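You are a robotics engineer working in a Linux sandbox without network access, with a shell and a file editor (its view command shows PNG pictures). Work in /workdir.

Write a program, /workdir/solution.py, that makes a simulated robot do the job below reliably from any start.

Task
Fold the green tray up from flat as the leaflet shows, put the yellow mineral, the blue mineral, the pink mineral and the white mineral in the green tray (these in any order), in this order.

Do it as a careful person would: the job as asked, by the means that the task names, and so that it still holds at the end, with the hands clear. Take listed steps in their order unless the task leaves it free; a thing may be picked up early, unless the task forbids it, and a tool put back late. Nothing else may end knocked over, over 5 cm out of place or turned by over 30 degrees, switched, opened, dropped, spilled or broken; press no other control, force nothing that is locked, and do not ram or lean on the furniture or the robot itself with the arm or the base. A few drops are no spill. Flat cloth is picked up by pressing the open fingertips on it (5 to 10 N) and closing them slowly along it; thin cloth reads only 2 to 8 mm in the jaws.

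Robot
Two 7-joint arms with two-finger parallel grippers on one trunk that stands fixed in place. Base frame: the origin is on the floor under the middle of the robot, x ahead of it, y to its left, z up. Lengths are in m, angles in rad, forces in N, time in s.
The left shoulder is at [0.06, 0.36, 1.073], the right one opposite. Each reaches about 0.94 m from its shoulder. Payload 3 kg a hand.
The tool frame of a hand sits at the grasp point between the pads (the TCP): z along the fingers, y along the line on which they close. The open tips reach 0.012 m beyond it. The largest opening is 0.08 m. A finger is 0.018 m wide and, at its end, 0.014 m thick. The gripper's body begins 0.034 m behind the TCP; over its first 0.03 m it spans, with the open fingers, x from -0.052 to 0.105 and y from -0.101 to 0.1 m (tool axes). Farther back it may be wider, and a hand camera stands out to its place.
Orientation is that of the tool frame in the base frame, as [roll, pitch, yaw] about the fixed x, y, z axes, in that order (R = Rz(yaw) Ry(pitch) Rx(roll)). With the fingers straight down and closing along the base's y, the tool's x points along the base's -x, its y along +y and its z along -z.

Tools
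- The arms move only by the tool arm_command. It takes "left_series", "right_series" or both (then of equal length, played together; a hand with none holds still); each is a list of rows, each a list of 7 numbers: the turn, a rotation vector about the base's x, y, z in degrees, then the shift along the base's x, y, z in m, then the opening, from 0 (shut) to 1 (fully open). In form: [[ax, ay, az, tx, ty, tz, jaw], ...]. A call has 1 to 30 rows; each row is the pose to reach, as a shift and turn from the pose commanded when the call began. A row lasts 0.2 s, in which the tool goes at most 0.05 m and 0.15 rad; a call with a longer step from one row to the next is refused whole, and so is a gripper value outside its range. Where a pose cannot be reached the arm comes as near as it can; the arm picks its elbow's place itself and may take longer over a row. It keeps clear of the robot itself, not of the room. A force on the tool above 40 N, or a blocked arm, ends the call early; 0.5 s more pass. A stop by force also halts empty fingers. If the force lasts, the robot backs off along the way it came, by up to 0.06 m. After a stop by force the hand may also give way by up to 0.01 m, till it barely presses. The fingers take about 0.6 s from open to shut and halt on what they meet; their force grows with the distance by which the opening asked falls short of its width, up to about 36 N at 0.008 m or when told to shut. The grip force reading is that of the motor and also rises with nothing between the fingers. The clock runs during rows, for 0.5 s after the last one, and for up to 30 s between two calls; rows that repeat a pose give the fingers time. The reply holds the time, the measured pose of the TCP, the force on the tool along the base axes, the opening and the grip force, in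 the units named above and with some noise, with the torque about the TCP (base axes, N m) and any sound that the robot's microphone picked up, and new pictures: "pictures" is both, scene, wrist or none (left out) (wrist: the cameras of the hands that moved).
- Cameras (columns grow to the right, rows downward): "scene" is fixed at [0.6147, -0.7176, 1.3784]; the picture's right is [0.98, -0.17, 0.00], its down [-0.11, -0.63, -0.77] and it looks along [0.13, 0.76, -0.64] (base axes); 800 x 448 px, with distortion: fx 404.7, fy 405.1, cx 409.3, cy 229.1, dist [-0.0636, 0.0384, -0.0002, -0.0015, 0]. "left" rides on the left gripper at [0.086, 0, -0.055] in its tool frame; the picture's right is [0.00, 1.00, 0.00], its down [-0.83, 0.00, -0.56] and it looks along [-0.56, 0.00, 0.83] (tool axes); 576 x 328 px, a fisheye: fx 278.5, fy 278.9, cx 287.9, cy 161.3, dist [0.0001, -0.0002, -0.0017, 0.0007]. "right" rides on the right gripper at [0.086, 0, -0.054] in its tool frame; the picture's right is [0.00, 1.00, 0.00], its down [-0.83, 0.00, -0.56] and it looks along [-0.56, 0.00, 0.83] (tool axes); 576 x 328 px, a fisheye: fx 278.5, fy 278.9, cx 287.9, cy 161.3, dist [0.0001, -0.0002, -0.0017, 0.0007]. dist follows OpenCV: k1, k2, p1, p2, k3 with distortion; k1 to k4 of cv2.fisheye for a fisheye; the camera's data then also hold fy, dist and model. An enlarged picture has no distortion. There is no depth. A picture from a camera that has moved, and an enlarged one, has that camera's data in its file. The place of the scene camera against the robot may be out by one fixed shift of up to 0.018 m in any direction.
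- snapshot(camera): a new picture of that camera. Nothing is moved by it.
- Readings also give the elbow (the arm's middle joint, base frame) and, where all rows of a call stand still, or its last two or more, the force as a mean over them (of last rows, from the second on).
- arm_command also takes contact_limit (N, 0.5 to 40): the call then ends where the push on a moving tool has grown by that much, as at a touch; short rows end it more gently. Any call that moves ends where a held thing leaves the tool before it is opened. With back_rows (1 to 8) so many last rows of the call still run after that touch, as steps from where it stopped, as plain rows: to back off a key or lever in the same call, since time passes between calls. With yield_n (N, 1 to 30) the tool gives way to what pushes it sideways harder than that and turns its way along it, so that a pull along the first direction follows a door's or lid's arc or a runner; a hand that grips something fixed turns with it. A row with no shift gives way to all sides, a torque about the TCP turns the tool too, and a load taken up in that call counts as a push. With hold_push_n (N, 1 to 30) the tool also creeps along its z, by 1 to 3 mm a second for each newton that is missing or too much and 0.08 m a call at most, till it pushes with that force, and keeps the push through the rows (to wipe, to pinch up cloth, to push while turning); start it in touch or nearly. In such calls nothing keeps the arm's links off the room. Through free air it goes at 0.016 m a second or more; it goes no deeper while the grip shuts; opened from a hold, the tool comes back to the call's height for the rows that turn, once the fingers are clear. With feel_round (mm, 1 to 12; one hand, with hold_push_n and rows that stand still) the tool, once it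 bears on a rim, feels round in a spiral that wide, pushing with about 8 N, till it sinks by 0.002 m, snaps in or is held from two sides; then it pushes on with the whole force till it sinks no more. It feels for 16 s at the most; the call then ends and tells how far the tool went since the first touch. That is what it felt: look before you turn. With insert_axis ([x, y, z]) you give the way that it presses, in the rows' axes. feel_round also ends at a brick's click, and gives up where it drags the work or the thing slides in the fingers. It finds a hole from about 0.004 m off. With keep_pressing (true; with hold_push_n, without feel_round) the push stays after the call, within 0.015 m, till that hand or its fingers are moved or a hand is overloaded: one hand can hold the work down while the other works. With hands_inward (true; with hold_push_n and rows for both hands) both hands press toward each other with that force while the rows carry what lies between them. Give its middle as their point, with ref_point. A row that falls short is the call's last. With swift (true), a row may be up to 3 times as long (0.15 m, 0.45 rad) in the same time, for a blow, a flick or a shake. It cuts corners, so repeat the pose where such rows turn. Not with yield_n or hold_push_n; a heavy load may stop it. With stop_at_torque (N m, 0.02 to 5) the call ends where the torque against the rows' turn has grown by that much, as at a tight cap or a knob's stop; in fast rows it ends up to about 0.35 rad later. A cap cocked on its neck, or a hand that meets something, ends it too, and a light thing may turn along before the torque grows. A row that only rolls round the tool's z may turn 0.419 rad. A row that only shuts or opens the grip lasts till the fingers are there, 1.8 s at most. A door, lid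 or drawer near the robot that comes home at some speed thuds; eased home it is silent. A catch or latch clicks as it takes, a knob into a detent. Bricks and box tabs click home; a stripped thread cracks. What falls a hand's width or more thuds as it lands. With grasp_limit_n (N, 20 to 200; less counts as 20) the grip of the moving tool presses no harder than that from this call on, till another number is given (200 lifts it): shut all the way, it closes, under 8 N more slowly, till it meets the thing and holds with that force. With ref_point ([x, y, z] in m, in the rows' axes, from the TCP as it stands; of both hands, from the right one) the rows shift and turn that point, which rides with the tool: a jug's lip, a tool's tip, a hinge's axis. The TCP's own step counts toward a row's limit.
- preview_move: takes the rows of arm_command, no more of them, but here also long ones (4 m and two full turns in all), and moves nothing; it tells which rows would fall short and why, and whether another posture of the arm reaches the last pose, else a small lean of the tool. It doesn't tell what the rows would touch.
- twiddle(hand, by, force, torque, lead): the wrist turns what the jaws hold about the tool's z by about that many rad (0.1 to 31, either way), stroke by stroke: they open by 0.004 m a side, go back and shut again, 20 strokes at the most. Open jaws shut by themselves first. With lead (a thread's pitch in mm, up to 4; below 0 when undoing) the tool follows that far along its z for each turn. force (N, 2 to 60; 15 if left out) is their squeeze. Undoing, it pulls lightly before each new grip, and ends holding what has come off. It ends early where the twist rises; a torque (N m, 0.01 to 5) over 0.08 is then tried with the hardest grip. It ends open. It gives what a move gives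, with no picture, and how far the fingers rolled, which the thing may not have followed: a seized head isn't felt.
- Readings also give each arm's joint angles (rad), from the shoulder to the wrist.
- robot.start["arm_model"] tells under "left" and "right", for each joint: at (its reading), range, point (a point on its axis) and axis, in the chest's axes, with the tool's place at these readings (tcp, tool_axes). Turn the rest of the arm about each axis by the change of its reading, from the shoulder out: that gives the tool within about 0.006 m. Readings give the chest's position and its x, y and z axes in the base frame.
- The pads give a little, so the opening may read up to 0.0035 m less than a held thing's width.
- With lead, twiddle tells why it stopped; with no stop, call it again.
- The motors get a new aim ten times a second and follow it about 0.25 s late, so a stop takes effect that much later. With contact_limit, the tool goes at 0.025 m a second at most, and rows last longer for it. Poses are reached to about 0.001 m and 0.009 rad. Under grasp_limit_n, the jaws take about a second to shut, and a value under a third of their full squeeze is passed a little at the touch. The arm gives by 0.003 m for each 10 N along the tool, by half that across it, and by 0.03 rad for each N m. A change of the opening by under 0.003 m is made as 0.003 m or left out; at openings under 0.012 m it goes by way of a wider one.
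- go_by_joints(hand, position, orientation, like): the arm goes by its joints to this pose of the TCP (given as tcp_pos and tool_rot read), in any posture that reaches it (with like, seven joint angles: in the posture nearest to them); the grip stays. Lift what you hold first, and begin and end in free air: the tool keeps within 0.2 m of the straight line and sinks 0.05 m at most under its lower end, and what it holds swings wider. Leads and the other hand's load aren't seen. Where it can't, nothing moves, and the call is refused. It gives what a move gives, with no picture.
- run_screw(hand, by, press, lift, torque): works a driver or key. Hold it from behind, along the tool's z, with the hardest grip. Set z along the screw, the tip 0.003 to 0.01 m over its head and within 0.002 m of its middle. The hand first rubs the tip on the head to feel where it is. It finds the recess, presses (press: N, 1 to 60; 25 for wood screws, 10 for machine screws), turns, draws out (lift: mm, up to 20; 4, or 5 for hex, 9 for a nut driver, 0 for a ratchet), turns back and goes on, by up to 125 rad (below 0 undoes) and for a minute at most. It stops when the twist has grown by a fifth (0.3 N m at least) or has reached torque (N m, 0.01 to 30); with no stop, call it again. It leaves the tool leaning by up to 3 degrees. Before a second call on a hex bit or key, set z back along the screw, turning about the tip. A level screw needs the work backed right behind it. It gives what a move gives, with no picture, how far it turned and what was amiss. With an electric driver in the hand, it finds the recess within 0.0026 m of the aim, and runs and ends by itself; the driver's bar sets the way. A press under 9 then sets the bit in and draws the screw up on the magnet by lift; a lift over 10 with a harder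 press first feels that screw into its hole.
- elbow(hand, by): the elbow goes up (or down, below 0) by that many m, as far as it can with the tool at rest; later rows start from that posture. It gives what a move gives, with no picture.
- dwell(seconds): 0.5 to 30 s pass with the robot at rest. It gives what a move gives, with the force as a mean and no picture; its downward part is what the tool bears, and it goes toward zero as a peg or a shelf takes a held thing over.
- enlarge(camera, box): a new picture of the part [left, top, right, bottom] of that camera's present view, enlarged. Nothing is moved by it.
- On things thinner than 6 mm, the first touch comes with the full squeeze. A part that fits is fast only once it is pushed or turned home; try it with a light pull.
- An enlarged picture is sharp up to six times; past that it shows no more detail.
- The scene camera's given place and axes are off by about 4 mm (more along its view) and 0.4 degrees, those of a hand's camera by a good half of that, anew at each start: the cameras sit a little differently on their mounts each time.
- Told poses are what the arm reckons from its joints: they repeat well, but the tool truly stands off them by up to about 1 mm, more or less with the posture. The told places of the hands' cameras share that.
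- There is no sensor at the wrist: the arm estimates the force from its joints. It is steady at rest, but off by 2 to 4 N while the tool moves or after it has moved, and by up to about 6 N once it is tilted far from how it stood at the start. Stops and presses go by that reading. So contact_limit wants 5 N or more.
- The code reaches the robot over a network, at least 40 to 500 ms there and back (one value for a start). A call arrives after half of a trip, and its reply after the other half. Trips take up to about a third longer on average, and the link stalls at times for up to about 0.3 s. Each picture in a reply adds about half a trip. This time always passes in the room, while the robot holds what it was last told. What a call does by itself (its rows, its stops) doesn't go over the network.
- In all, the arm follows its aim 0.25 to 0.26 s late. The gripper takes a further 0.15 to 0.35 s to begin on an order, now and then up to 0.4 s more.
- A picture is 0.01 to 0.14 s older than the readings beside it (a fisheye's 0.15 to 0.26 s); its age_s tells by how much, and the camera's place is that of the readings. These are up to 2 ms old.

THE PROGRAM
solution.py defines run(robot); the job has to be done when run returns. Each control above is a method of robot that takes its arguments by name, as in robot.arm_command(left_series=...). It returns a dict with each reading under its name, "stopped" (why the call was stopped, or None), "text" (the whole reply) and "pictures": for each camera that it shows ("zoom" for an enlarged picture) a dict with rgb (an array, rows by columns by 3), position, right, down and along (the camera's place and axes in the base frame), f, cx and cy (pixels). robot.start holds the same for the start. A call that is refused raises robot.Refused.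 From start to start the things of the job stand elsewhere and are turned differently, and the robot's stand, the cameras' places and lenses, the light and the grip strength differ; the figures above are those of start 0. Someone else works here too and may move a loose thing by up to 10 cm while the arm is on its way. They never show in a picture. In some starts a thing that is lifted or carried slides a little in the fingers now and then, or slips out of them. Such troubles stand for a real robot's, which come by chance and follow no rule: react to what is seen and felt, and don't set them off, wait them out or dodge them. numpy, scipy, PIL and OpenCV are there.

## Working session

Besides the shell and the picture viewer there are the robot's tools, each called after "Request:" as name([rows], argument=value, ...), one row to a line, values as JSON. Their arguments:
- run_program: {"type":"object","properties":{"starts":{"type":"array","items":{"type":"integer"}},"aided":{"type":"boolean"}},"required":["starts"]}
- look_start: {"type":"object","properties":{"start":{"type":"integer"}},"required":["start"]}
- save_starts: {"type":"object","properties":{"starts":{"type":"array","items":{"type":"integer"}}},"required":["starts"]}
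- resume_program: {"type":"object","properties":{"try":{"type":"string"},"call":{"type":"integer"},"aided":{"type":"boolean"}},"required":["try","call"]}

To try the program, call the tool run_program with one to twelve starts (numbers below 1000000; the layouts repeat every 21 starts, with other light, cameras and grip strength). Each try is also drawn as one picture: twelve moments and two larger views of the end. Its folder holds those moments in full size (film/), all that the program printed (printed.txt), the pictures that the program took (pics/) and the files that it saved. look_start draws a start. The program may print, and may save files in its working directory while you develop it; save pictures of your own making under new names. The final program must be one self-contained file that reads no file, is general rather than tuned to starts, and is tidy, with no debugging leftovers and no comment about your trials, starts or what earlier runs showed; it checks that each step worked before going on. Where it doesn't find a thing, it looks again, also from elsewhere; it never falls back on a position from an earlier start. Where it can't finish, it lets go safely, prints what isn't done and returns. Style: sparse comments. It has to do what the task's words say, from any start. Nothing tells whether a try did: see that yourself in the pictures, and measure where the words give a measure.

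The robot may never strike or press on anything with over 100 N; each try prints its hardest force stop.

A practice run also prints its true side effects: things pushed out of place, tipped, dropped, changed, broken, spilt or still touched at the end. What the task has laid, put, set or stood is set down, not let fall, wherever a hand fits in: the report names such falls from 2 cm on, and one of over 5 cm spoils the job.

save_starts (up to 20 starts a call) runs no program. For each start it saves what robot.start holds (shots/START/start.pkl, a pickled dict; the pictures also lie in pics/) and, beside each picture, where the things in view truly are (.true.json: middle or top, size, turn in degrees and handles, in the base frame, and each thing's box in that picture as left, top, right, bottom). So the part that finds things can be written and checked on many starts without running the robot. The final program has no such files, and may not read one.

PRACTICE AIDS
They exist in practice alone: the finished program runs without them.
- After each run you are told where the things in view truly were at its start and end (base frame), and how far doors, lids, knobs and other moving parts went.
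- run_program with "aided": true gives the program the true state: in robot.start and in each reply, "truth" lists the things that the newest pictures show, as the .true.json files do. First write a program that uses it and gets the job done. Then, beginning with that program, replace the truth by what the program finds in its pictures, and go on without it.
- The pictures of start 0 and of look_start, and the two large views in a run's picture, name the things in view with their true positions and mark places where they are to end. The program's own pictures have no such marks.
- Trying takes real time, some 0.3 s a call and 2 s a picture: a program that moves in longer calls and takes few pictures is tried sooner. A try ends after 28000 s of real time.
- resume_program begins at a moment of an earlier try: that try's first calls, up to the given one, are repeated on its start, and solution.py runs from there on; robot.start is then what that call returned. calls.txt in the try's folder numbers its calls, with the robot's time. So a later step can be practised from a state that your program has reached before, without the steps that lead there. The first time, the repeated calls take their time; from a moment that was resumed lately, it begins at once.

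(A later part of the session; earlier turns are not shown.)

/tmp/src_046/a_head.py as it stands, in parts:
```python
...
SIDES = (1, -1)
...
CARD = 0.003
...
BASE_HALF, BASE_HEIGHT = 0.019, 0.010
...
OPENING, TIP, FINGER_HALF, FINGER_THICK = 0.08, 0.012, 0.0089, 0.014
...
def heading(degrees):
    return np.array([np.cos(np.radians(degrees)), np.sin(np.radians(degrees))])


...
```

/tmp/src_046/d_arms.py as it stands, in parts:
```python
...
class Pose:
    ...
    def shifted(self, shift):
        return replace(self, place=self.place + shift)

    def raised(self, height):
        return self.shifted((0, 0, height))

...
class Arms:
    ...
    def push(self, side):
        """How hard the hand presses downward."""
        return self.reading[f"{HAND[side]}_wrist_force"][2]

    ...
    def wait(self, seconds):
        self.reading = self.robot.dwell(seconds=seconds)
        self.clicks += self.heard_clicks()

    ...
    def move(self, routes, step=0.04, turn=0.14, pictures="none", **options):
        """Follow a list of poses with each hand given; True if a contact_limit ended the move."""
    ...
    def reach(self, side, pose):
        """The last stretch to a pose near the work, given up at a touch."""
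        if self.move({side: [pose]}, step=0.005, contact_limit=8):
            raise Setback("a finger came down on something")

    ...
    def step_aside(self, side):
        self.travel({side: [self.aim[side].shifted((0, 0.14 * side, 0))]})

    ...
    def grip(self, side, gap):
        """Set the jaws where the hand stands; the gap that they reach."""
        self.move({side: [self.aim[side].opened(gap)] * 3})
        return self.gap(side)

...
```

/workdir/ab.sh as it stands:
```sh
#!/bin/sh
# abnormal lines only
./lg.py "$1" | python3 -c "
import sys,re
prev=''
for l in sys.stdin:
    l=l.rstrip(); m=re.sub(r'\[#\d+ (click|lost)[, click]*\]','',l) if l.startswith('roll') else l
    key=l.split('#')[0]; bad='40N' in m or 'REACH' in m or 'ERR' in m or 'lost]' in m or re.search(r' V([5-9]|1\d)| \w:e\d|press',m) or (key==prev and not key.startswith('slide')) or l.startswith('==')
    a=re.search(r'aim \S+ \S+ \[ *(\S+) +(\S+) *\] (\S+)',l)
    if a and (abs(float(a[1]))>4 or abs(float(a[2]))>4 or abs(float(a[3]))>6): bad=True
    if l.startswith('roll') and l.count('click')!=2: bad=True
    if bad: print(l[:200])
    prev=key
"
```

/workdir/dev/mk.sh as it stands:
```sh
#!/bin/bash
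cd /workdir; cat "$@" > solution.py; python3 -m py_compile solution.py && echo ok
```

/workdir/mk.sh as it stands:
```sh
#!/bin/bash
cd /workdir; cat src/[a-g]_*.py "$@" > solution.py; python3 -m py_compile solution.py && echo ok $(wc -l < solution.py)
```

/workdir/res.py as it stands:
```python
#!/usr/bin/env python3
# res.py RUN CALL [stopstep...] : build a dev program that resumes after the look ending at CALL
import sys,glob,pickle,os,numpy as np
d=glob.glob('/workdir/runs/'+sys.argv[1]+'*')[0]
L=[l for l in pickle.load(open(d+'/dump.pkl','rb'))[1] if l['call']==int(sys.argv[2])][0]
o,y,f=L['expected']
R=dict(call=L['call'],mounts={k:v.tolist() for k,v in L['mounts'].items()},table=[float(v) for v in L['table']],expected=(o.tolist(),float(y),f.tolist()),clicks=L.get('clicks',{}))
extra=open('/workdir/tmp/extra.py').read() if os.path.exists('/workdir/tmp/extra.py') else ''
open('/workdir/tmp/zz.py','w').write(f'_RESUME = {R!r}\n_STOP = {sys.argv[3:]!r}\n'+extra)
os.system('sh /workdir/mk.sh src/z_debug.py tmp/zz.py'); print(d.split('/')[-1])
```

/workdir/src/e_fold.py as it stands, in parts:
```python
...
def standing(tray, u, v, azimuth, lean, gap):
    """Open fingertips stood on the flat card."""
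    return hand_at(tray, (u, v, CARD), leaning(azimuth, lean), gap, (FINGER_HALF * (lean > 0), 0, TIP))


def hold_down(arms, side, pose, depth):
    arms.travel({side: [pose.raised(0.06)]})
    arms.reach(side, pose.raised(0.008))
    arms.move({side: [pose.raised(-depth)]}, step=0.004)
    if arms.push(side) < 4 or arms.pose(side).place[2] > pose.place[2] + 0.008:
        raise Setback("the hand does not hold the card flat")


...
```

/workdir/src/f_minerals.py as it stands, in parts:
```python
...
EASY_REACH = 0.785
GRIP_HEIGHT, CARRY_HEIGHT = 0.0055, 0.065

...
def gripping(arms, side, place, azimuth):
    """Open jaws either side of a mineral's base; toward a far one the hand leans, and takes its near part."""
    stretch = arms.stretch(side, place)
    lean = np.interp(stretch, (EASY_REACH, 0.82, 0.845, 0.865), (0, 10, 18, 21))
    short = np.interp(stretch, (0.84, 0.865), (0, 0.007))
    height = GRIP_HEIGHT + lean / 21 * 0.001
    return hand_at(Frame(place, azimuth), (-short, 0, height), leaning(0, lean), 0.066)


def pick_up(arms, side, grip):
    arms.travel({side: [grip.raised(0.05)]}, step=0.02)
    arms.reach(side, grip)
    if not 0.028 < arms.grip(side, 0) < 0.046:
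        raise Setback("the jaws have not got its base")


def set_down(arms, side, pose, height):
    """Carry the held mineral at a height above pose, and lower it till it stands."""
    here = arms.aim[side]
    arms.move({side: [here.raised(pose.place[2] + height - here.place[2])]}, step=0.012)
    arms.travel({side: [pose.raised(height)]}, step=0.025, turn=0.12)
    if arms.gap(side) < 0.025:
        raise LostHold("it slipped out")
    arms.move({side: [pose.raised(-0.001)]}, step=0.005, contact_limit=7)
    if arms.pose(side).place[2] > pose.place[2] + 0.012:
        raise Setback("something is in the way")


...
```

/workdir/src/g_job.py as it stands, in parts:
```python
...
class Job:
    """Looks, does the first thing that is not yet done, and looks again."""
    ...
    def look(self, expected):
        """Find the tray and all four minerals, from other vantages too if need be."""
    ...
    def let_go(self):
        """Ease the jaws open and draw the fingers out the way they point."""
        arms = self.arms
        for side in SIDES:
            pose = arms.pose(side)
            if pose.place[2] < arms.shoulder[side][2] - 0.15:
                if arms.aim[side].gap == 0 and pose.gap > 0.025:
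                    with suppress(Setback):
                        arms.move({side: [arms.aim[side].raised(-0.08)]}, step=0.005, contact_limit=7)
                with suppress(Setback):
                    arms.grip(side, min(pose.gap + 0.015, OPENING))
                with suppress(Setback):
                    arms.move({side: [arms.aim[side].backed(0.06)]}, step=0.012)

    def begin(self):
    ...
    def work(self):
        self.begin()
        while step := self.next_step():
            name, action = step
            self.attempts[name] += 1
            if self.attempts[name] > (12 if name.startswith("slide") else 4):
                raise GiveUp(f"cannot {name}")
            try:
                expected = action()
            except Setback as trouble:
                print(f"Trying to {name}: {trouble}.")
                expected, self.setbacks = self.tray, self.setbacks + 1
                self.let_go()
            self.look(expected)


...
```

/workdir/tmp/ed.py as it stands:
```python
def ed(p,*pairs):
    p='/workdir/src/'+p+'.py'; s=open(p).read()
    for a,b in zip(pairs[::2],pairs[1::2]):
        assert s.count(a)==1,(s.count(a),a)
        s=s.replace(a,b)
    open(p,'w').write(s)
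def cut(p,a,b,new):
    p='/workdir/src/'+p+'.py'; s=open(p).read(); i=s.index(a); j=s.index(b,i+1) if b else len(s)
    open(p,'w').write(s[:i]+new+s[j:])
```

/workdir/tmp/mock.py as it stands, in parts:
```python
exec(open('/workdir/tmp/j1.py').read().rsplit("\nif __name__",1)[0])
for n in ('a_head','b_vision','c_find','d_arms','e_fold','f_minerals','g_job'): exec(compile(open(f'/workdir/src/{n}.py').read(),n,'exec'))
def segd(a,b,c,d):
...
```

Request:
resume_program(try="051_start0", call=82)

```text
start 0: the program ran to its end; ended at 1064 s after 138 calls; force stops 0; side effects: none; picture: runs/052_start0/film.png
truly, at the start (base frame, m): green tray middle [0.706, -0.057, 0.741], turned -87.0 degrees; yellow mineral middle [0.582, 0.138, 0.758], turned -100.0 degrees; green tray inside top [0.71, -0.057, 0.743], turned -87.0 degrees; blue mineral middle [0.725, 0.27, 0.759], turned -111.0 degrees; pink mineral middle [0.621, -0.37, 0.759], turned -134.0 degrees; white mineral middle [0.807, -0.287, 0.759], turned -75.0 degrees; green tray left front ear middle [0.617, 0.055, 0.741], turned to 0.0 degrees (shut 90.0, open 0.0); green tray left inner wall middle [0.698, 0.114, 0.741], turned to 0.0 degrees (shut 90.0, open 0.0); green tray left wall top middle [0.7, 0.087, 0.741], turned to 0.0 degrees (shut 90.0, open 0.0); green tray left outer wall middle [0.701, 0.06, 0.741], turned to 0.0 degrees (shut 90.0, open 0.0); green tray right front ear middle [0.627, -0.178, 0.741], turned to 0.0 degrees (shut 90.0, open 0.0); green tray left back ear middle [0.785, 0.063, 0.741], turned to 0.0 degrees (shut 90.0, open 0.0); green tray front wall middle [0.621, -0.061, 0.741], turned to 0.0 degrees (shut 90.0, open 0.0); green tray right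 wall top middle [0.713, -0.202, 0.741], turned to 0.0 degrees (shut 90.0, open 0.0); green tray right inner wall middle [0.714, -0.229, 0.741], turned to 0.0 degrees (shut 90.0, open 0.0); green tray right outer wall middle [0.712, -0.175, 0.741], turned to 0.0 degrees (shut 90.0, open 0.0)
truly, at the end (base frame, m): green tray middle [0.589, -0.015, 0.741], turned -138.0 degrees; yellow mineral middle [0.779, 0.204, 0.758], turned -90.0 degrees; green tray inside top [0.591, -0.018, 0.743], turned -138.0 degrees; blue mineral middle [0.725, 0.27, 0.759], turned -111.0 degrees; pink mineral middle [0.704, -0.421, 0.759], turned -90.0 degrees; white mineral middle [0.807, -0.287, 0.759], turned -75.0 degrees; green tray back wall middle [0.645, -0.076, 0.751], turned to 24.2 degrees (shut 90.0, open 0.0); green tray front wall middle [0.531, 0.048, 0.742], turned to 0.2 degrees (shut 90.0, open 0.0); green tray left outer wall middle [0.675, 0.065, 0.742], turned to 0.6 degrees (shut 90.0, open 0.0); green tray left wall top middle [0.695, 0.083, 0.742], turned to 0.1 degrees (shut 90.0, open 0.0); green tray left back ear middle [0.73, 0.003, 0.751], turned to 0.0 degrees (shut 90.0, open 0.0); green tray left front ear middle [0.618, 0.126, 0.742], turned to -0.0 degrees (shut 90.0, open 0.0); green tray left inner wall middle [0.715, 0.101, 0.742], turned to -0.0 degrees (shut 90.0, open 0.0); green tray right outer wall middle [0.502, -0.094, 0.742], turned to 0.6 degrees (shut 90.0, open 0.0); green tray right back ear middle [0.558, -0.154, 0.751], turned to -0.0 degrees (shut 90.0, open 0.0); green tray right front ear middle [0.446, -0.032, 0.742], turned to -0.0 degrees (shut 90.0, open 0.0)
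truly, parts that move: green tray left front ear turns from 90 (shut) to 0 (open) degrees: 0 at the start, 0 to 0 on the way, -0 at the end; green tray left inner wall turns from 90 (shut) to 0 (open) degrees: 0 at the start, 0 to 0 on the way, -0 at the end; green tray left wall top turns from 90 (shut) to 0 (open) degrees: 0 at the start, 0 to 0.1 on the way, 0.1 at the end; green tray left outer wall turns from 90 (shut) to 0 (open) degrees: 0 at the start, 0 to 0.9 on the way, 0.6 at the end; green tray right front ear turns from 90 (shut) to 0 (open) degrees: 0 at the start, 0 to 0 on the way, -0 at the end; green tray left back ear turns from 90 (shut) to 0 (open) degrees: 0 at the start, 0 to 0 on the way, 0 at the end; green tray front wall turns from 90 (shut) to 0 (open) degrees: 0 at the start, -0.3 to 3.8 on the way, 0.2 at the end; green tray right wall top turns from 90 (shut) to 0 (open) degrees: 0 at the start, 0 to 0 on the way, -0 at the end
asis [] 14
lean0 [] 16
far [] 17
v+ [] 14
The tray is folded and holds all four minerals.
```

```bash
cd /workdir && cat > tmp/extra.py <<'E'
def _work(s):
    s.begin(); arms = s.arms
    for name, u, v, az, lean, gap in (('asis', 0.005, -0.005, 180, 8, 0.056), ('lean0', 0.005, -0.005, 180, 0, 0.056), ('far', 0.035, -0.005, 180, 8, 0.056), ('v+', 0.005, 0.03, 180, 8, 0.056)):
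        arms.step_aside(1)
        pose = standing(s.tray, u, v, az, lean, gap); stops = []; held = False
        for i in range(30):
            try:
                if not held: hold_down(arms, -1, pose, 0.008); held = True
                d = np.array([*heading(i * 77), 0]) * 0.002
                arms.move({-1: [pose.raised(-0.008).shifted(d * np.sin(k * np.pi / 6)) for k in range(24)] + [pose.raised(z) for z in (-0.004, 0, 0, -0.004, -0.008, -0.008)]})
            except Setback: stops.append(i); held = False
        print(name, stops, round(arms.push(-1)))
        arms.move({-1: [pose.raised(0.05)]}); s.look(s.tray)
Job.work = _work
E
./res.py 051_start0 82
```

```text
ok 1343
051_start0
```

Request:
resume_program(try="051_start0", call=82)

```text
start 0: the program ran to its end; ended at 1099 s after 145 calls; force stops 0; side effects: none; picture: runs/053_start0/film.png
truly, at the start (base frame, m): green tray middle [0.706, -0.057, 0.741], turned -87.0 degrees; yellow mineral middle [0.582, 0.138, 0.758], turned -100.0 degrees; green tray inside top [0.71, -0.057, 0.743], turned -87.0 degrees; blue mineral middle [0.725, 0.27, 0.759], turned -111.0 degrees; pink mineral middle [0.621, -0.37, 0.759], turned -134.0 degrees; white mineral middle [0.807, -0.287, 0.759], turned -75.0 degrees; green tray left front ear middle [0.617, 0.055, 0.741], turned to 0.0 degrees (shut 90.0, open 0.0); green tray left inner wall middle [0.698, 0.114, 0.741], turned to 0.0 degrees (shut 90.0, open 0.0); green tray left wall top middle [0.7, 0.087, 0.741], turned to 0.0 degrees (shut 90.0, open 0.0); green tray left outer wall middle [0.701, 0.06, 0.741], turned to 0.0 degrees (shut 90.0, open 0.0); green tray right front ear middle [0.627, -0.178, 0.741],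 turned to 0.0 degrees (shut 90.0, open 0.0); green tray left back ear middle [0.785, 0.063, 0.741], turned to 0.0 degrees (shut 90.0, open 0.0); green tray front wall middle [0.621, -0.061, 0.741], turned to 0.0 degrees (shut 90.0, open 0.0); green tray right wall top middle [0.713, -0.202, 0.741], turned to 0.0 degrees (shut 90.0, open 0.0); green tray right inner wall middle [0.714, -0.229, 0.741], turned to 0.0 degrees (shut 90.0, open 0.0); green tray right outer wall middle [0.712, -0.175, 0.741], turned to 0.0 degrees (shut 90.0, open 0.0)
truly, at the end (base frame, m): green tray middle [0.649, 0.028, 0.741], turned -138.0 degrees; yellow mineral middle [0.787, 0.211, 0.758], turned -88.0 degrees; green tray inside top [0.652, 0.025, 0.743], turned -138.0 degrees; blue mineral middle [0.725, 0.27, 0.759], turned -111.0 degrees; pink mineral middle [0.704, -0.421, 0.759], turned -90.0 degrees; white mineral middle [0.807, -0.287, 0.759], turned -75.0 degrees; green tray front wall middle [0.592, 0.092, 0.742], turned to 0.1 degrees (shut 90.0, open 0.0); green tray left front ear middle [0.68, 0.169, 0.742], turned to -0.0 degrees (shut 90.0, open 0.0); green tray right back ear middle [0.617, -0.111, 0.751], turned to -0.0 degrees (shut 90.0, open 0.0); green tray left outer wall middle [0.736, 0.106, 0.742], turned to 0.2 degrees (shut 90.0, open 0.0); green tray right inner wall middle [0.521, -0.087, 0.742], turned to -0.0 degrees (shut 90.0, open 0.0); green tray right wall top middle [0.541, -0.069, 0.742], turned to -0.0 degrees (shut 90.0, open 0.0); green tray left wall top middle [0.757, 0.125, 0.742], turned to 0.1 degrees (shut 90.0, open 0.0); green tray right front ear middle [0.506, 0.013, 0.742], turned to 0.0 degrees (shut 90.0, open 0.0); green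 tray right outer wall middle [0.561, -0.051, 0.742], turned to 0.1 degrees (shut 90.0, open 0.0); green tray left inner wall middle [0.777, 0.143, 0.742], turned to 0.0 degrees (shut 90.0, open 0.0)
truly, parts that move: green tray left front ear turns from 90 (shut) to 0 (open) degrees: 0 at the start, 0 to 0 on the way, -0 at the end; green tray left inner wall turns from 90 (shut) to 0 (open) degrees: 0 at the start, 0 to 0 on the way, 0 at the end; green tray left wall top turns from 90 (shut) to 0 (open) degrees: 0 at the start, 0 to 0.1 on the way, 0.1 at the end; green tray left outer wall turns from 90 (shut) to 0 (open) degrees: 0 at the start, 0 to 0.8 on the way, 0.2 at the end; green tray right front ear turns from 90 (shut) to 0 (open) degrees: 0 at the start, 0 to 0 on the way, 0 at the end; green tray left back ear turns from 90 (shut) to 0 (open) degrees: 0 at the start, 0 to 0 on the way, 0 at the end; green tray front wall turns from 90 (shut) to 0 (open) degrees: 0 at the start, -0.2 to 0.1 on the way, 0.1 at the end; green tray right wall top turns from 90 (shut) to 0 (open) degrees: 0 at the start, 0 to 0 on the way, -0 at the end
asis [] 14
lean0 [] 15
far [] 16
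v+ [] 13
The tray is folded and holds all four minerals.
```

```bash
cd /workdir && rm tmp/extra.py && sh mk.sh src/z_debug.py
```

```text
ok 1327
```

Request:
run_program(starts=[8,15,16,17,18,19], aided=true)

```text
start 8: the program ran to its end; ended at 771 s after 286 calls; force stops 0; side effects: none; picture: runs/054_start8/film.png
truly, at the start (base frame, m): green tray middle [0.739, -0.075, 0.741], turned -93.0 degrees; yellow mineral middle [0.639, 0.184, 0.758], turned -66.0 degrees; green tray inside top [0.743, -0.075, 0.743], turned -93.0 degrees; blue mineral middle [0.716, 0.218, 0.759], turned -123.0 degrees; pink mineral middle [0.686, -0.375, 0.759], turned -64.0 degrees; white mineral middle [0.811, -0.361, 0.759], turned -50.0 degrees; green tray left front ear middle [0.661, 0.046, 0.741], turned to 0.0 degrees (shut 90.0, open 0.0); green tray right front ear middle [0.649, -0.187, 0.741], turned to 0.0 degrees (shut 90.0, open 0.0); green tray front wall middle [0.654, -0.071, 0.741], turned to 0.0 degrees (shut 90.0, open 0.0); green tray left inner wall middle [0.748, 0.096, 0.741], turned to 0.0 degrees (shut 90.0, open 0.0); green tray left wall top middle [0.747, 0.069, 0.741], turned to 0.0 degrees (shut 90.0, open 0.0); green tray left outer wall middle [0.745, 0.042, 0.741], turned to 0.0 degrees (shut 90.0, open 0.0); green tray right inner wall middle [0.73, -0.247, 0.741], turned to 0.0 degrees (shut 90.0, open 0.0); green tray right wall top middle [0.731, -0.22, 0.741], turned to 0.0 degrees (shut 90.0, open 0.0); green tray right outer wall middle [0.733, -0.193, 0.741], turned to 0.0 degrees (shut 90.0, open 0.0); green tray left back ear middle [0.83, 0.037, 0.741], turned to 0.0 degrees (shut 90.0, open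 0.0)
truly, at the end (base frame, m): green tray middle [0.621, -0.042, 0.741], turned -89.0 degrees; yellow mineral middle [0.649, -0.042, 0.761], turned -88.0 degrees; green tray inside top [0.625, -0.042, 0.743], turned -89.0 degrees; blue mineral middle [0.595, -0.047, 0.762], turned -89.0 degrees; pink mineral middle [0.624, -0.091, 0.762], turned 4.0 degrees; white mineral middle [0.62, 0.008, 0.762], turned 4.0 degrees; green tray right wall top middle [0.624, -0.132, 0.79], turned to 89.9 degrees (shut 90.0, open 0.0); green tray left wall top middle [0.619, 0.048, 0.79], turned to 88.1 degrees (shut 90.0, open 0.0); green tray right outer wall middle [0.624, -0.136, 0.766], turned to 89.4 degrees (shut 90.0, open 0.0); green tray right inner wall middle [0.624, -0.129, 0.766], turned to 89.2 degrees (shut 90.0, open 0.0); green tray left outer wall middle [0.619, 0.051, 0.766], turned to 89.4 degrees (shut 90.0, open 0.0); green tray left inner wall middle [0.619, 0.044, 0.766], turned to 91.0 degrees (shut 90.0, open 0.0); green tray front wall middle [0.56, -0.044, 0.766], turned to 89.4 degrees (shut 90.0, open 0.0); green tray back wall middle [0.683, -0.041, 0.766], turned to 89.4 degrees (shut 90.0, open 0.0)
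truly, parts that move: green tray left front ear turns from 90 (shut) to 0 (open) degrees: 0 at the start, -19.5 to 152.6 on the way, 89.5 at the end; green tray right front ear turns from 90 (shut) to 0 (open) degrees: 0 at the start, -19.5 to 150.5 on the way, 89.5 at the end; green tray front wall turns from 90 (shut) to 0 (open) degrees: 0 at the start, -0.3 to 142.9 on the way, 89.4 at the end; green tray left inner wall turns from 90 (shut) to 0 (open) degrees: 0 at the start, 0 to 108.8 on the way, 91 at the end; green tray left wall top turns from 90 (shut) to 0 (open) degrees: 0 at the start, 0 to 99.2 on the way, 88.1 at the end; green tray left outer wall turns from 90 (shut) to 0 (open) degrees: 0 at the start, 0 to 91.6 on the way, 89.4 at the end; green tray right inner wall turns from 90 (shut) to 0 (open) degrees: 0 at the start, 0 to 106.3 on the way, 89.2 at the end; green tray right wall top turns from 90 (shut) to 0 (open) degrees: 0 at the start, 0 to 99.1 on the way, 89.9 at the end
The tray is folded and holds all four minerals.

start 15: the program ran to its end; ended at 753 s after 280 calls; force stops 0; side effects: none; picture: runs/054_start15/film.png
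truly, at the start (base frame, m): green tray middle [0.693, -0.07, 0.741], turned -113.0 degrees; yellow mineral middle [0.69, 0.278, 0.758], turned -82.0 degrees; green tray inside top [0.697, -0.072, 0.743], turned -113.0 degrees; blue mineral middle [0.765, 0.276, 0.759], turned -92.0 degrees; pink mineral middle [0.556, -0.346, 0.759], turned -96.0 degrees; white mineral middle [0.829, -0.234, 0.759], turned -59.0 degrees; green tray right front ear middle [0.57, -0.145, 0.741], turned to 0.0 degrees (shut 90.0, open 0.0); green tray right inner wall middle [0.626, -0.229, 0.741], turned to 0.0 degrees (shut 90.0, open 0.0); green tray right wall top middle [0.637, -0.204, 0.741], turned to 0.0 degrees (shut 90.0, open 0.0); green tray right outer wall middle [0.647, -0.179, 0.741], turned to 0.0 degrees (shut 90.0, open 0.0); green tray front wall middle [0.614, -0.037, 0.741], turned to 0.0 degrees (shut 90.0, open 0.0); green tray right back ear middle [0.725, -0.211, 0.741], turned to 0.0 degrees (shut 90.0, open 0.0); green tray left front ear middle [0.66, 0.07, 0.741], turned to 0.0 degrees (shut 90.0, open 0.0); green tray left inner wall middle [0.759, 0.088, 0.741], turned to 0.0 degrees (shut 90.0, open 0.0); green tray left wall top middle [0.749, 0.063, 0.741], turned to 0.0 degrees (shut 90.0, open 0.0); green tray back wall middle [0.772, -0.103, 0.741], turned to -0.0 degrees (shut 90.0, open 0.0)
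truly, at the end (base frame, m): green tray middle [0.619, -0.046, 0.741], turned -91.0 degrees; yellow mineral middle [0.645, -0.046, 0.761], turned -91.0 degrees; green tray inside top [0.623, -0.046, 0.743], turned -91.0 degrees; blue mineral middle [0.593, -0.046, 0.762], turned -92.0 degrees; pink mineral middle [0.619, -0.097, 0.762], turned 0.0 degrees; white mineral middle [0.621, 0.002, 0.762], turned -1.0 degrees; green tray right wall top middle [0.618, -0.136, 0.79], turned to 89.0 degrees (shut 90.0, open 0.0); green tray left wall top middle [0.62, 0.045, 0.79], turned to 88.2 degrees (shut 90.0, open 0.0); green tray right outer wall middle [0.618, -0.139, 0.766], turned to 89.4 degrees (shut 90.0, open 0.0); green tray right inner wall middle [0.618, -0.132, 0.766], turned to 90.1 degrees (shut 90.0, open 0.0); green tray left outer wall middle [0.62, 0.048, 0.766], turned to 89.4 degrees (shut 90.0, open 0.0); green tray left inner wall middle [0.62, 0.041, 0.766], turned to 90.9 degrees (shut 90.0, open 0.0); green tray front wall middle [0.557, -0.045, 0.766], turned to 89.4 degrees (shut 90.0, open 0.0); green tray back wall middle [0.681, -0.046, 0.766], turned to 89.4 degrees (shut 90.0, open 0.0)
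truly, parts that move: green tray right front ear turns from 90 (shut) to 0 (open) degrees: 0 at the start, -19.3 to 152.2 on the way, 89.5 at the end; green tray right inner wall turns from 90 (shut) to 0 (open) degrees: 0 at the start, 0 to 107.2 on the way, 90.1 at the end; green tray right wall top turns from 90 (shut) to 0 (open) degrees: 0 at the start, 0 to 99.2 on the way, 89 at the end; green tray right outer wall turns from 90 (shut) to 0 (open) degrees: 0 at the start, 0 to 90.6 on the way, 89.4 at the end; green tray front wall turns from 90 (shut) to 0 (open) degrees: 0 at the start, -0.3 to 142.9 on the way, 89.4 at the end; green tray right back ear turns from 90 (shut) to 0 (open) degrees: 0 at the start, -18.5 to 151.7 on the way, 89.5 at the end; green tray left front ear turns from 90 (shut) to 0 (open) degrees: 0 at the start, -19.3 to 161.5 on the way, 89.5 at the end; green tray left inner wall turns from 90 (shut) to 0 (open) degrees: 0 at the start, 0 to 109.6 on the way, 90.9 at the end
The tray is folded and holds all four minerals.

start 16: the program ran to its end; ended at 813 s after 293 calls; force stops 0; side effects: none; picture: runs/054_start16/film.png
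truly, at the start (base frame, m): green tray middle [0.737, -0.031, 0.741], turned -95.0 degrees; yellow mineral middle [0.653, 0.224, 0.758], turned -118.0 degrees; green tray inside top [0.741, -0.031, 0.743], turned -95.0 degrees; blue mineral middle [0.816, 0.25, 0.759], turned -109.0 degrees; pink mineral middle [0.602, -0.316, 0.759], turned -114.0 degrees; white mineral middle [0.791, -0.348, 0.759], turned -101.0 degrees; green tray right front ear middle [0.642, -0.14, 0.741], turned to 0.0 degrees (shut 90.0, open 0.0); green tray left inner wall middle [0.752, 0.141, 0.741], turned to 0.0 degrees (shut 90.0, open 0.0); green tray left front ear middle [0.663, 0.093, 0.741], turned to 0.0 degrees (shut 90.0, open 0.0); green tray left wall top middle [0.749, 0.114, 0.741], turned to 0.0 degrees (shut 90.0, open 0.0); green tray left outer wall middle [0.747, 0.086, 0.741], turned to 0.0 degrees (shut 90.0, open 0.0); green tray right inner wall middle [0.722, -0.202, 0.741], turned to 0.0 degrees (shut 90.0, open 0.0); green tray right wall top middle [0.724, -0.175, 0.741], turned to 0.0 degrees (shut 90.0, open 0.0); green tray right outer wall middle [0.726, -0.148, 0.741], turned to 0.0 degrees (shut 90.0, open 0.0); green tray front wall middle [0.651, -0.023, 0.741], turned to 0.0 degrees (shut 90.0, open 0.0); green tray left back ear middle [0.831, 0.079, 0.741], turned to 0.0 degrees (shut 90.0, open 0.0)
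truly, at the end (base frame, m): green tray middle [0.615, -0.04, 0.741], turned -89.0 degrees; yellow mineral middle [0.641, -0.039, 0.761], turned -90.0 degrees; green tray inside top [0.619, -0.04, 0.743], turned -89.0 degrees; blue mineral middle [0.588, -0.04, 0.762], turned -89.0 degrees; pink mineral middle [0.617, -0.091, 0.762], turned 2.0 degrees; white mineral middle [0.614, 0.009, 0.762], turned 3.0 degrees; green tray right wall top middle [0.617, -0.131, 0.79], turned to 87.0 degrees (shut 90.0, open 0.0); green tray left wall top middle [0.613, 0.05, 0.79], turned to 88.6 degrees (shut 90.0, open 0.0); green tray right outer wall middle [0.617, -0.134, 0.766], turned to 89.4 degrees (shut 90.0, open 0.0); green tray right inner wall middle [0.617, -0.127, 0.766], turned to 92.2 degrees (shut 90.0, open 0.0); green tray left outer wall middle [0.613, 0.053, 0.766], turned to 89.4 degrees (shut 90.0, open 0.0); green tray left inner wall middle [0.613, 0.046, 0.766], turned to 90.6 degrees (shut 90.0, open 0.0); green tray front wall middle [0.553, -0.042, 0.766], turned to 89.4 degrees (shut 90.0, open 0.0); green tray back wall middle [0.677, -0.039, 0.766], turned to 89.4 degrees (shut 90.0, open 0.0)
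truly, parts that move: green tray right front ear turns from 90 (shut) to 0 (open) degrees: 0 at the start, -18.1 to 154.4 on the way, 89.5 at the end; green tray left inner wall turns from 90 (shut) to 0 (open) degrees: 0 at the start, 0 to 110.3 on the way, 90.6 at the end; green tray left front ear turns from 90 (shut) to 0 (open) degrees: 0 at the start, -18.1 to 153.3 on the way, 89.5 at the end; green tray left wall top turns from 90 (shut) to 0 (open) degrees: 0 at the start, 0 to 99.3 on the way, 88.6 at the end; green tray left outer wall turns from 90 (shut) to 0 (open) degrees: 0 at the start, 0 to 91.6 on the way, 89.4 at the end; green tray right inner wall turns from 90 (shut) to 0 (open) degrees: 0 at the start, 0 to 106.5 on the way, 92.2 at the end; green tray right wall top turns from 90 (shut) to 0 (open) degrees: 0 at the start, 0 to 99.6 on the way, 87 at the end; green tray right outer wall turns from 90 (shut) to 0 (open) degrees: 0 at the start, 0 to 90.6 on the way, 89.4 at the end
The tray is folded and holds all four minerals.

start 17: the program ran to its end; ended at 816 s after 314 calls; force stops 0; side effects: none; picture: runs/054_start17/film.png
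truly, at the start (base frame, m): green tray middle [0.719, -0.079, 0.741], turned -58.0 degrees; yellow mineral middle [0.692, 0.242, 0.758], turned -74.0 degrees; green tray inside top [0.723, -0.077, 0.743], turned -58.0 degrees; blue mineral middle [0.806, 0.27, 0.759], turned -120.0 degrees; pink mineral middle [0.567, -0.253, 0.759], turned -59.0 degrees; white mineral middle [0.712, -0.3, 0.759], turned -90.0 degrees; green tray right front ear middle [0.709, -0.223, 0.741], turned to 0.0 degrees (shut 90.0, open 0.0); green tray front wall middle [0.646, -0.124, 0.741], turned to 0.0 degrees (shut 90.0, open 0.0); green tray left inner wall middle [0.63, 0.067, 0.741], turned to 0.0 degrees (shut 90.0, open 0.0); green tray right outer wall middle [0.781, -0.179, 0.741], turned to 0.0 degrees (shut 90.0, open 0.0); green tray right wall top middle [0.795, -0.202, 0.741], turned to 0.0 degrees (shut 90.0, open 0.0); green tray left wall top middle [0.644, 0.045, 0.741], turned to 0.0 degrees (shut 90.0, open 0.0); green tray right inner wall middle [0.809, -0.225, 0.741], turned to 0.0 degrees (shut 90.0, open 0.0); green tray left back ear middle [0.73, 0.065, 0.741], turned to 0.0 degrees (shut 90.0, open 0.0); green tray left outer wall middle [0.658, 0.021, 0.741], turned to 0.0 degrees (shut 90.0, open 0.0); green tray left front ear middle [0.586, -0.023, 0.741], turned to 0.0 degrees (shut 90.0, open 0.0)
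truly, at the end (base frame, m): green tray middle [0.617, -0.044, 0.741], turned -90.0 degrees; yellow mineral middle [0.643, -0.044, 0.761], turned -88.0 degrees; green tray inside top [0.621, -0.044, 0.743], turned -90.0 degrees; blue mineral middle [0.592, -0.043, 0.762], turned -91.0 degrees; pink mineral middle [0.617, -0.095, 0.762], turned -91.0 degrees; white mineral middle [0.618, 0.004, 0.762], turned 90.0 degrees; green tray right wall top middle [0.617, -0.134, 0.79], turned to 89.1 degrees (shut 90.0, open 0.0); green tray left wall top middle [0.617, 0.046, 0.79], turned to 90.0 degrees (shut 90.0, open 0.0); green tray right outer wall middle [0.617, -0.138, 0.766], turned to 89.4 degrees (shut 90.0, open 0.0); green tray right inner wall middle [0.617, -0.13, 0.766], turned to 90.1 degrees (shut 90.0, open 0.0); green tray left outer wall middle [0.617, 0.049, 0.766], turned to 89.4 degrees (shut 90.0, open 0.0); green tray left inner wall middle [0.617, 0.042, 0.766], turned to 89.1 degrees (shut 90.0, open 0.0); green tray front wall middle [0.556, -0.044, 0.766], turned to 89.4 degrees (shut 90.0, open 0.0); green tray back wall middle [0.679, -0.044, 0.766], turned to 89.4 degrees (shut 90.0, open 0.0)
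truly, parts that move: green tray right front ear turns from 90 (shut) to 0 (open) degrees: 0 at the start, -17.9 to 150.6 on the way, 89.5 at the end; green tray front wall turns from 90 (shut) to 0 (open) degrees: 0 at the start, -0.2 to 142.3 on the way, 89.4 at the end; green tray left inner wall turns from 90 (shut) to 0 (open) degrees: 0 at the start, 0 to 104.6 on the way, 89.1 at the end; green tray right outer wall turns from 90 (shut) to 0 (open) degrees: 0 at the start, 0 to 90.6 on the way, 89.4 at the end; green tray right wall top turns from 90 (shut) to 0 (open) degrees: 0 at the start, 0 to 99.1 on the way, 89.1 at the end; green tray left wall top turns from 90 (shut) to 0 (open) degrees: 0 at the start, 0 to 99.1 on the way, 90 at the end; green tray right inner wall turns from 90 (shut) to 0 (open) degrees: 0 at the start, 0 to 108.3 on the way, 90.1 at the end; green tray left back ear turns from 90 (shut) to 0 (open) degrees: 0 at the start, -18.4 to 152.4 on the way, 89.5 at the end
Trying to move the pink mineral aside: what the hand held got away.
Trying to move the pink mineral aside: what the hand held got away.
The tray is folded and holds all four minerals.

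start 18: the program ran to its end; ended at 888 s after 331 calls; force stops 0; side effects: none; picture: runs/054_start18/film.png
truly, at the start (base frame, m): green tray middle [0.685, -0.006, 0.741], turned -109.0 degrees; yellow mineral middle [0.679, 0.253, 0.758], turned -69.0 degrees; green tray inside top [0.688, -0.007, 0.743], turned -109.0 degrees; blue mineral middle [0.782, 0.246, 0.759], turned -106.0 degrees; pink mineral middle [0.573, -0.232, 0.759], turned -123.0 degrees; white mineral middle [0.845, -0.282, 0.759], turned -92.0 degrees; green tray left front ear middle [0.643, 0.132, 0.741], turned to 0.0 degrees (shut 90.0, open 0.0); green tray right inner wall middle [0.629, -0.169, 0.741], turned to 0.0 degrees (shut 90.0, open 0.0); green tray right wall top middle [0.638, -0.143, 0.741], turned to 0.0 degrees (shut 90.0, open 0.0); green tray front wall middle [0.604, 0.022, 0.741], turned to 0.0 degrees (shut 90.0, open 0.0); green tray left inner wall middle [0.74, 0.156, 0.741], turned to 0.0 degrees (shut 90.0, open 0.0); green tray right outer wall middle [0.647, -0.117, 0.741], turned to 0.0 degrees (shut 90.0, open 0.0); green tray left wall top middle [0.732, 0.131, 0.741], turned to 0.0 degrees (shut 90.0, open 0.0); green tray left outer wall middle [0.723, 0.105, 0.741], turned to 0.0 degrees (shut 90.0, open 0.0); green tray right back ear middle [0.726, -0.144, 0.741], turned to 0.0 degrees (shut 90.0, open 0.0); green tray right front ear middle [0.567, -0.089, 0.741], turned to 0.0 degrees (shut 90.0, open 0.0)
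truly, at the end (base frame, m): green tray middle [0.62, -0.043, 0.741], turned -89.0 degrees; yellow mineral middle [0.646, -0.042, 0.761], turned -88.0 degrees; green tray inside top [0.624, -0.043, 0.743], turned -89.0 degrees; blue mineral middle [0.593, -0.045, 0.762], turned -89.0 degrees; pink mineral middle [0.623, -0.095, 0.762], turned 3.0 degrees; white mineral middle [0.62, 0.005, 0.762], turned 2.0 degrees; green tray right wall top middle [0.622, -0.133, 0.79], turned to 89.0 degrees (shut 90.0, open 0.0); green tray left wall top middle [0.618, 0.047, 0.79], turned to 88.3 degrees (shut 90.0, open 0.0); green tray right front ear middle [0.588, -0.134, 0.765], turned to 89.5 degrees (shut 90.0, open 0.0); green tray right outer wall middle [0.622, -0.137, 0.766], turned to 89.4 degrees (shut 90.0, open 0.0); green tray right inner wall middle [0.622, -0.129, 0.766], turned to 90.2 degrees (shut 90.0, open 0.0); green tray left outer wall middle [0.618, 0.05, 0.766], turned to 89.4 degrees (shut 90.0, open 0.0); green tray left inner wall middle [0.618, 0.043, 0.766], turned to 90.9 degrees (shut 90.0, open 0.0); green tray front wall middle [0.558, -0.045, 0.766], turned to 89.4 degrees (shut 90.0, open 0.0); green tray back wall middle [0.682, -0.042, 0.766], turned to 89.4 degrees (shut 90.0, open 0.0)
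truly, parts that move: green tray left front ear turns from 90 (shut) to 0 (open) degrees: 0 at the start, -23.1 to 152 on the way, 89.5 at the end; green tray right inner wall turns from 90 (shut) to 0 (open) degrees: 0 at the start, 0 to 108.6 on the way, 90.2 at the end; green tray right wall top turns from 90 (shut) to 0 (open) degrees: 0 at the start, 0 to 98.8 on the way, 89 at the end; green tray front wall turns from 90 (shut) to 0 (open) degrees: 0 at the start, -0.4 to 144.3 on the way, 89.4 at the end; green tray left inner wall turns from 90 (shut) to 0 (open) degrees: 0 at the start, 0 to 110 on the way, 90.9 at the end; green tray right outer wall turns from 90 (shut) to 0 (open) degrees: 0 at the start, 0 to 90.6 on the way, 89.4 at the end; green tray left wall top turns from 90 (shut) to 0 (open) degrees: 0 at the start, 0 to 99.3 on the way, 88.3 at the end; green tray left outer wall turns from 90 (shut) to 0 (open) degrees: 0 at the start, 0 to 91.1 on the way, 89.4 at the end
Trying to move the yellow mineral aside: something is in the way.
Trying to move the yellow mineral aside: something is in the way.
Trying to put the yellow mineral in the tray: what the hand held got away.
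Trying to put the white mineral in the tray: what the hand held got away.
The tray is folded and holds all four minerals.

start 19: the program ran to its end; ended at 748 s after 290 calls; force stops 0; side effects: none; picture: runs/054_start19/film.png
truly, at the start (base frame, m): green tray middle [0.701, -0.092, 0.741], turned -103.0 degrees; yellow mineral middle [0.632, 0.218, 0.758], turned -74.0 degrees; green tray inside top [0.705, -0.092, 0.743], turned -103.0 degrees; blue mineral middle [0.764, 0.247, 0.759], turned -120.0 degrees; pink mineral middle [0.657, -0.324, 0.759], turned -79.0 degrees; white mineral middle [0.915, -0.279, 0.759], turned -89.0 degrees; green tray left front ear middle [0.644, 0.041, 0.741], turned to 0.0 degrees (shut 90.0, open 0.0); green tray left inner wall middle [0.738, 0.076, 0.741], turned to 0.0 degrees (shut 90.0, open 0.0); green tray left wall top middle [0.732, 0.05, 0.741], turned to 0.0 degrees (shut 90.0, open 0.0); green tray left outer wall middle [0.726, 0.023, 0.741], turned to 0.0 degrees (shut 90.0, open 0.0); green tray right front ear middle [0.593, -0.187, 0.741], turned to 0.0 degrees (shut 90.0, open 0.0); green tray right inner wall middle [0.663, -0.259, 0.741], turned to 0.0 degrees (shut 90.0, open 0.0); green tray right wall top middle [0.669, -0.233, 0.741], turned to 0.0 degrees (shut 90.0, open 0.0); green tray front wall middle [0.617, -0.073, 0.741], turned to 0.0 degrees (shut 90.0, open 0.0); green tray right outer wall middle [0.675, -0.206, 0.741], turned to 0.0 degrees (shut 90.0, open 0.0); green tray right back ear middle [0.758, -0.224, 0.741], turned to 0.0 degrees (shut 90.0, open 0.0)
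truly, at the end (base frame, m): green tray middle [0.621, -0.041, 0.741], turned -90.0 degrees; yellow mineral middle [0.649, -0.04, 0.761], turned -90.0 degrees; green tray inside top [0.625, -0.041, 0.743], turned -90.0 degrees; blue mineral middle [0.595, -0.04, 0.762], turned -91.0 degrees; pink mineral middle [0.622, -0.092, 0.762], turned 0.0 degrees; white mineral middle [0.623, 0.01, 0.762], turned 0.0 degrees; green tray right wall top middle [0.621, -0.131, 0.79], turned to 90.1 degrees (shut 90.0, open 0.0); green tray left wall top middle [0.622, 0.05, 0.79], turned to 89.1 degrees (shut 90.0, open 0.0); green tray right outer wall middle [0.621, -0.134, 0.766], turned to 89.4 degrees (shut 90.0, open 0.0); green tray right inner wall middle [0.621, -0.127, 0.766], turned to 89.1 degrees (shut 90.0, open 0.0); green tray left outer wall middle [0.622, 0.053, 0.766], turned to 89.4 degrees (shut 90.0, open 0.0); green tray left inner wall middle [0.622, 0.046, 0.766], turned to 90.1 degrees (shut 90.0, open 0.0); green tray front wall middle [0.56, -0.04, 0.766], turned to 89.4 degrees (shut 90.0, open 0.0); green tray back wall middle [0.683, -0.041, 0.766], turned to 89.4 degrees (shut 90.0, open 0.0)
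truly, parts that move: green tray left front ear turns from 90 (shut) to 0 (open) degrees: 0 at the start, -18.7 to 152.7 on the way, 89.5 at the end; green tray left inner wall turns from 90 (shut) to 0 (open) degrees: 0 at the start, 0 to 108.8 on the way, 90.1 at the end; green tray left wall top turns from 90 (shut) to 0 (open) degrees: 0 at the start, 0 to 99 on the way, 89.1 at the end; green tray left outer wall turns from 90 (shut) to 0 (open) degrees: 0 at the start, 0 to 91.1 on the way, 89.4 at the end; green tray right front ear turns from 90 (shut) to 0 (open) degrees: 0 at the start, -18.7 to 153.8 on the way, 89.5 at the end; green tray right inner wall turns from 90 (shut) to 0 (open) degrees: 0 at the start, 0 to 107 on the way, 89.1 at the end; green tray right wall top turns from 90 (shut) to 0 (open) degrees: 0 at the start, 0 to 99.6 on the way, 90.1 at the end; green tray front wall turns from 90 (shut) to 0 (open) degrees: 0 at the start, -0.3 to 142.7 on the way, 89.4 at the end
The tray is folded and holds all four minerals.
```

```bash
cd /workdir && ./ab.sh 054
```

```text
== 054_start15
== 054_start16
== 054_start17
move pink aside #15 aim 30 30.0 [0.5 1.1] -1.0 [#21 lost] > 0.720,-0.080,32
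move pink aside #25 aim 18 18.0 [0.5 0.8] -1.0 [#32 lost] > 0.720,-0.080,32
move pink aside #35 aim -3 -2.0 [0.4 0.4] 0.0 > 0.720,-0.079,32
crease right end #219 > 0.616,-0.046,-0 V4 ERR-0.6,-2.7,-0.1 Ro=31/35 Rt=10/1
== 054_start18
move yellow aside #30 aim 18 18.0 [1.  0.3] -1.0 > 0.685,-0.007,-19
move yellow aside #45 aim 3 2.0 [ 0.7 -0.1] -1.0 > 0.685,-0.007,-19
put yellow in tray #261 aim 0 0.0 [ 1.  -1.4] -2.0 [#268 lost] > 0.620,-0.043,2 V4
put yellow in tray #272 aim 0 0.0 [ 2.  -0.7] -1.0 > 0.621,-0.044,2 V4
put white in tray #308 aim 0 0.0 [ 0.8 -1.8] 2.0 [#315 lost] > 0.621,-0.043,2 V4
put white in tray #319 aim 0 0.0 [ 0.5 -0.6] -1.0 > 0.620,-0.044,2 V4
== 054_start19
== 054_start8
```

```bash
cd /workdir && for r in "054_start18 19 24" "054_start18 33 39" "054_start18 266 269" "054_start18 313 316" "054_start17 19 22" "054_start17 29 33"; do ./lg.py $r | grep "#" | sed -E 's/\|[-0-9 ]*@[^ ]* t[0-9]*//; s/t=[0-9]* //; s/stopped in row ([0-9]*)[^:]*: (.{12}).*/!\1 \2/' | tr -d '\n'; echo; done; grep -h "err" runs/054_start1[78]/log.txt | sed -E 's/.*(y\(.*)/\1/' | uniq | awk 'NR<5 || (NR>14 && NR<20)'
```

```text
 #19 L10 z=5.3 F=0,-1,1 g=65.8   #20 L3 z=5.4 F=0,-1,1 g=37.8   #21 L2 z=23.2 F=1,2,-2 g=37.8   #22 L4 z=23.3 F=0,1,-0 g=33.9   #23 L4 z=23.3 F=1,-1,0 g=33.8  !2 changed by a #24 L1 z=23.3 F=1,-1,0 g=33.8  
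 #33 L3 z=55.6 F=-0,-0,-0 g=65.6   #34 L10 z=6.0 F=2,-1,2 g=65.6   #35 L3 z=5.8 F=1,-2,1 g=37.8   #36 L2 z=23.8 F=0,0,-1 g=37.8   #37 L4 z=23.7 F=-0,0,-0 g=32.8   #38 L4 z=23.7 F=1,-0,-1 g=32.8  !2 changed by a #39 L1 z=23.7 F=1,-0,-1 g=32.8  
 #266 L3 z=5.2 F=1,-1,1 g=37.8   #267 L6 z=73.7 F=1,-0,-2 g=37.8   #268 L16 z=73.6 F=0,-1,-1 g=0.0  !3 the held thi #269 L3 z=73.7 F=-0,-2,-1 g=15.0  
 #313 R3 z=6.3 F=1,0,-0 g=38.1   #314 R6 z=73.9 F=2,1,-2 g=38.1   #315 R16 z=73.9 F=1,0,-1 g=0.0  !5 the held thi #316 R3 z=73.8 F=2,1,-2 g=15.0  
 #19 R10 z=5.8 F=-0,1,0 g=65.9   #20 R3 z=5.9 F=-0,1,0 g=37.0   #21 R6 z=71.1 F=-1,0,0 g=27.2  !6 the held thi #22 R16 z=38.5 F=-1,2,2 g=0.0  !8 changed by a
 #29 R11 z=5.3 F=-0,1,0 g=65.9   #30 R3 z=5.4 F=-0,1,0 g=37.0   #31 R6 z=69.9 F=-1,2,-1 g=37.0   #32 R10 z=70.5 F=-2,1,-0 g=0.0  !8 the held thi #33 R3 z=70.2 F=-2,0,-1 g=15.0  
y(0.690,0.241|3 t0) b(0.804,0.269|3 t0) p(0.566,-0.251|2 t0) w(0.718,-0.297|6 t0)
y(0.692,0.241|2 t0) b(0.804,0.267|4 t0) p(0.564,-0.249|1 t0) w(0.720,-0.297|8 t0)
y(0.692,0.241|2 t0) b(0.804,0.269|3 t0) p(0.630,-0.279|2 t0) w(0.716,-0.295|6 t0)
y(0.690,0.241|3 t0) b(0.804,0.269|3 t0) p(0.714,-0.381|6 t0) w(0.718,-0.295|7 t0)
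y(0.690,0.241|3 t0) b(0.802,0.269|4 t0) p(0.714,-0.381|6 t0) w(0.792,-0.327|7 t0)
y(0.694,0.241|2 t0) b(0.806,0.269|2 t0) p(0.716,-0.383|3 t0) w(0.802,-0.341|15 t0)
y(0.690,0.241|3 t0) b(0.802,0.269|4 t0) p(0.716,-0.381|4 t0) w(0.794,-0.319|15 t0)
y(0.692,0.241|2 t0) b(0.804,0.269|3 t0) p(0.716,-0.383|3 t0) w(0.790,-0.327|7 t0)
y(0.690,0.241|3 t0) b(0.804,0.269|3 t0) p(0.716,-0.381|4 t0) w(0.790,-0.327|7 t0)
```

```bash
cd /workdir && cat > tmp/p.py <<'E'
exec(open('tmp/ed.py').read())
ed('f_minerals','GRIP_HEIGHT, CARRY_HEIGHT = 0.0055, 0.065','GRIP_HEIGHT, CARRY_HEIGHT = 0.002, 0.065',
'height = GRIP_HEIGHT + lean / 21 * 0.001','height = GRIP_HEIGHT + FINGER_HALF * heading(lean)[1]',
'''    arms.reach(side, grip)
    if not 0.028 < arms.grip(side, 0) < 0.046:''','''    arms.reach(side, grip.raised(CARD))
    arms.move({side: [grip]})
    if not 0.028 < arms.grip(side, 0) < 0.046:''',
'''    if arms.pose(side).place[2] > pose.place[2] + 0.012:
''','''    by_crystals = arms.gap(side) < 2 * BASE_HALF - 0.003
    if arms.pose(side).place[2] > pose.place[2] + (0.026 if by_crystals else 0.012):
''')
ed('g_job','''        arms = self.arms
        for side in SIDES:
            pose = arms.pose(side)
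''','''        arms = self.arms
        arms.wait(1)
        for side in SIDES:
            pose = arms.pose(side)
''','''            if self.attempts[name] > (12 if name.startswith("slide") else 4):''','''            if self.attempts[name] > (12 if name.startswith("slide") or "mineral" in name else 5):''')
E
python3 tmp/p.py; sh mk.sh src/z_debug.py
```

```text
ok 1330
```

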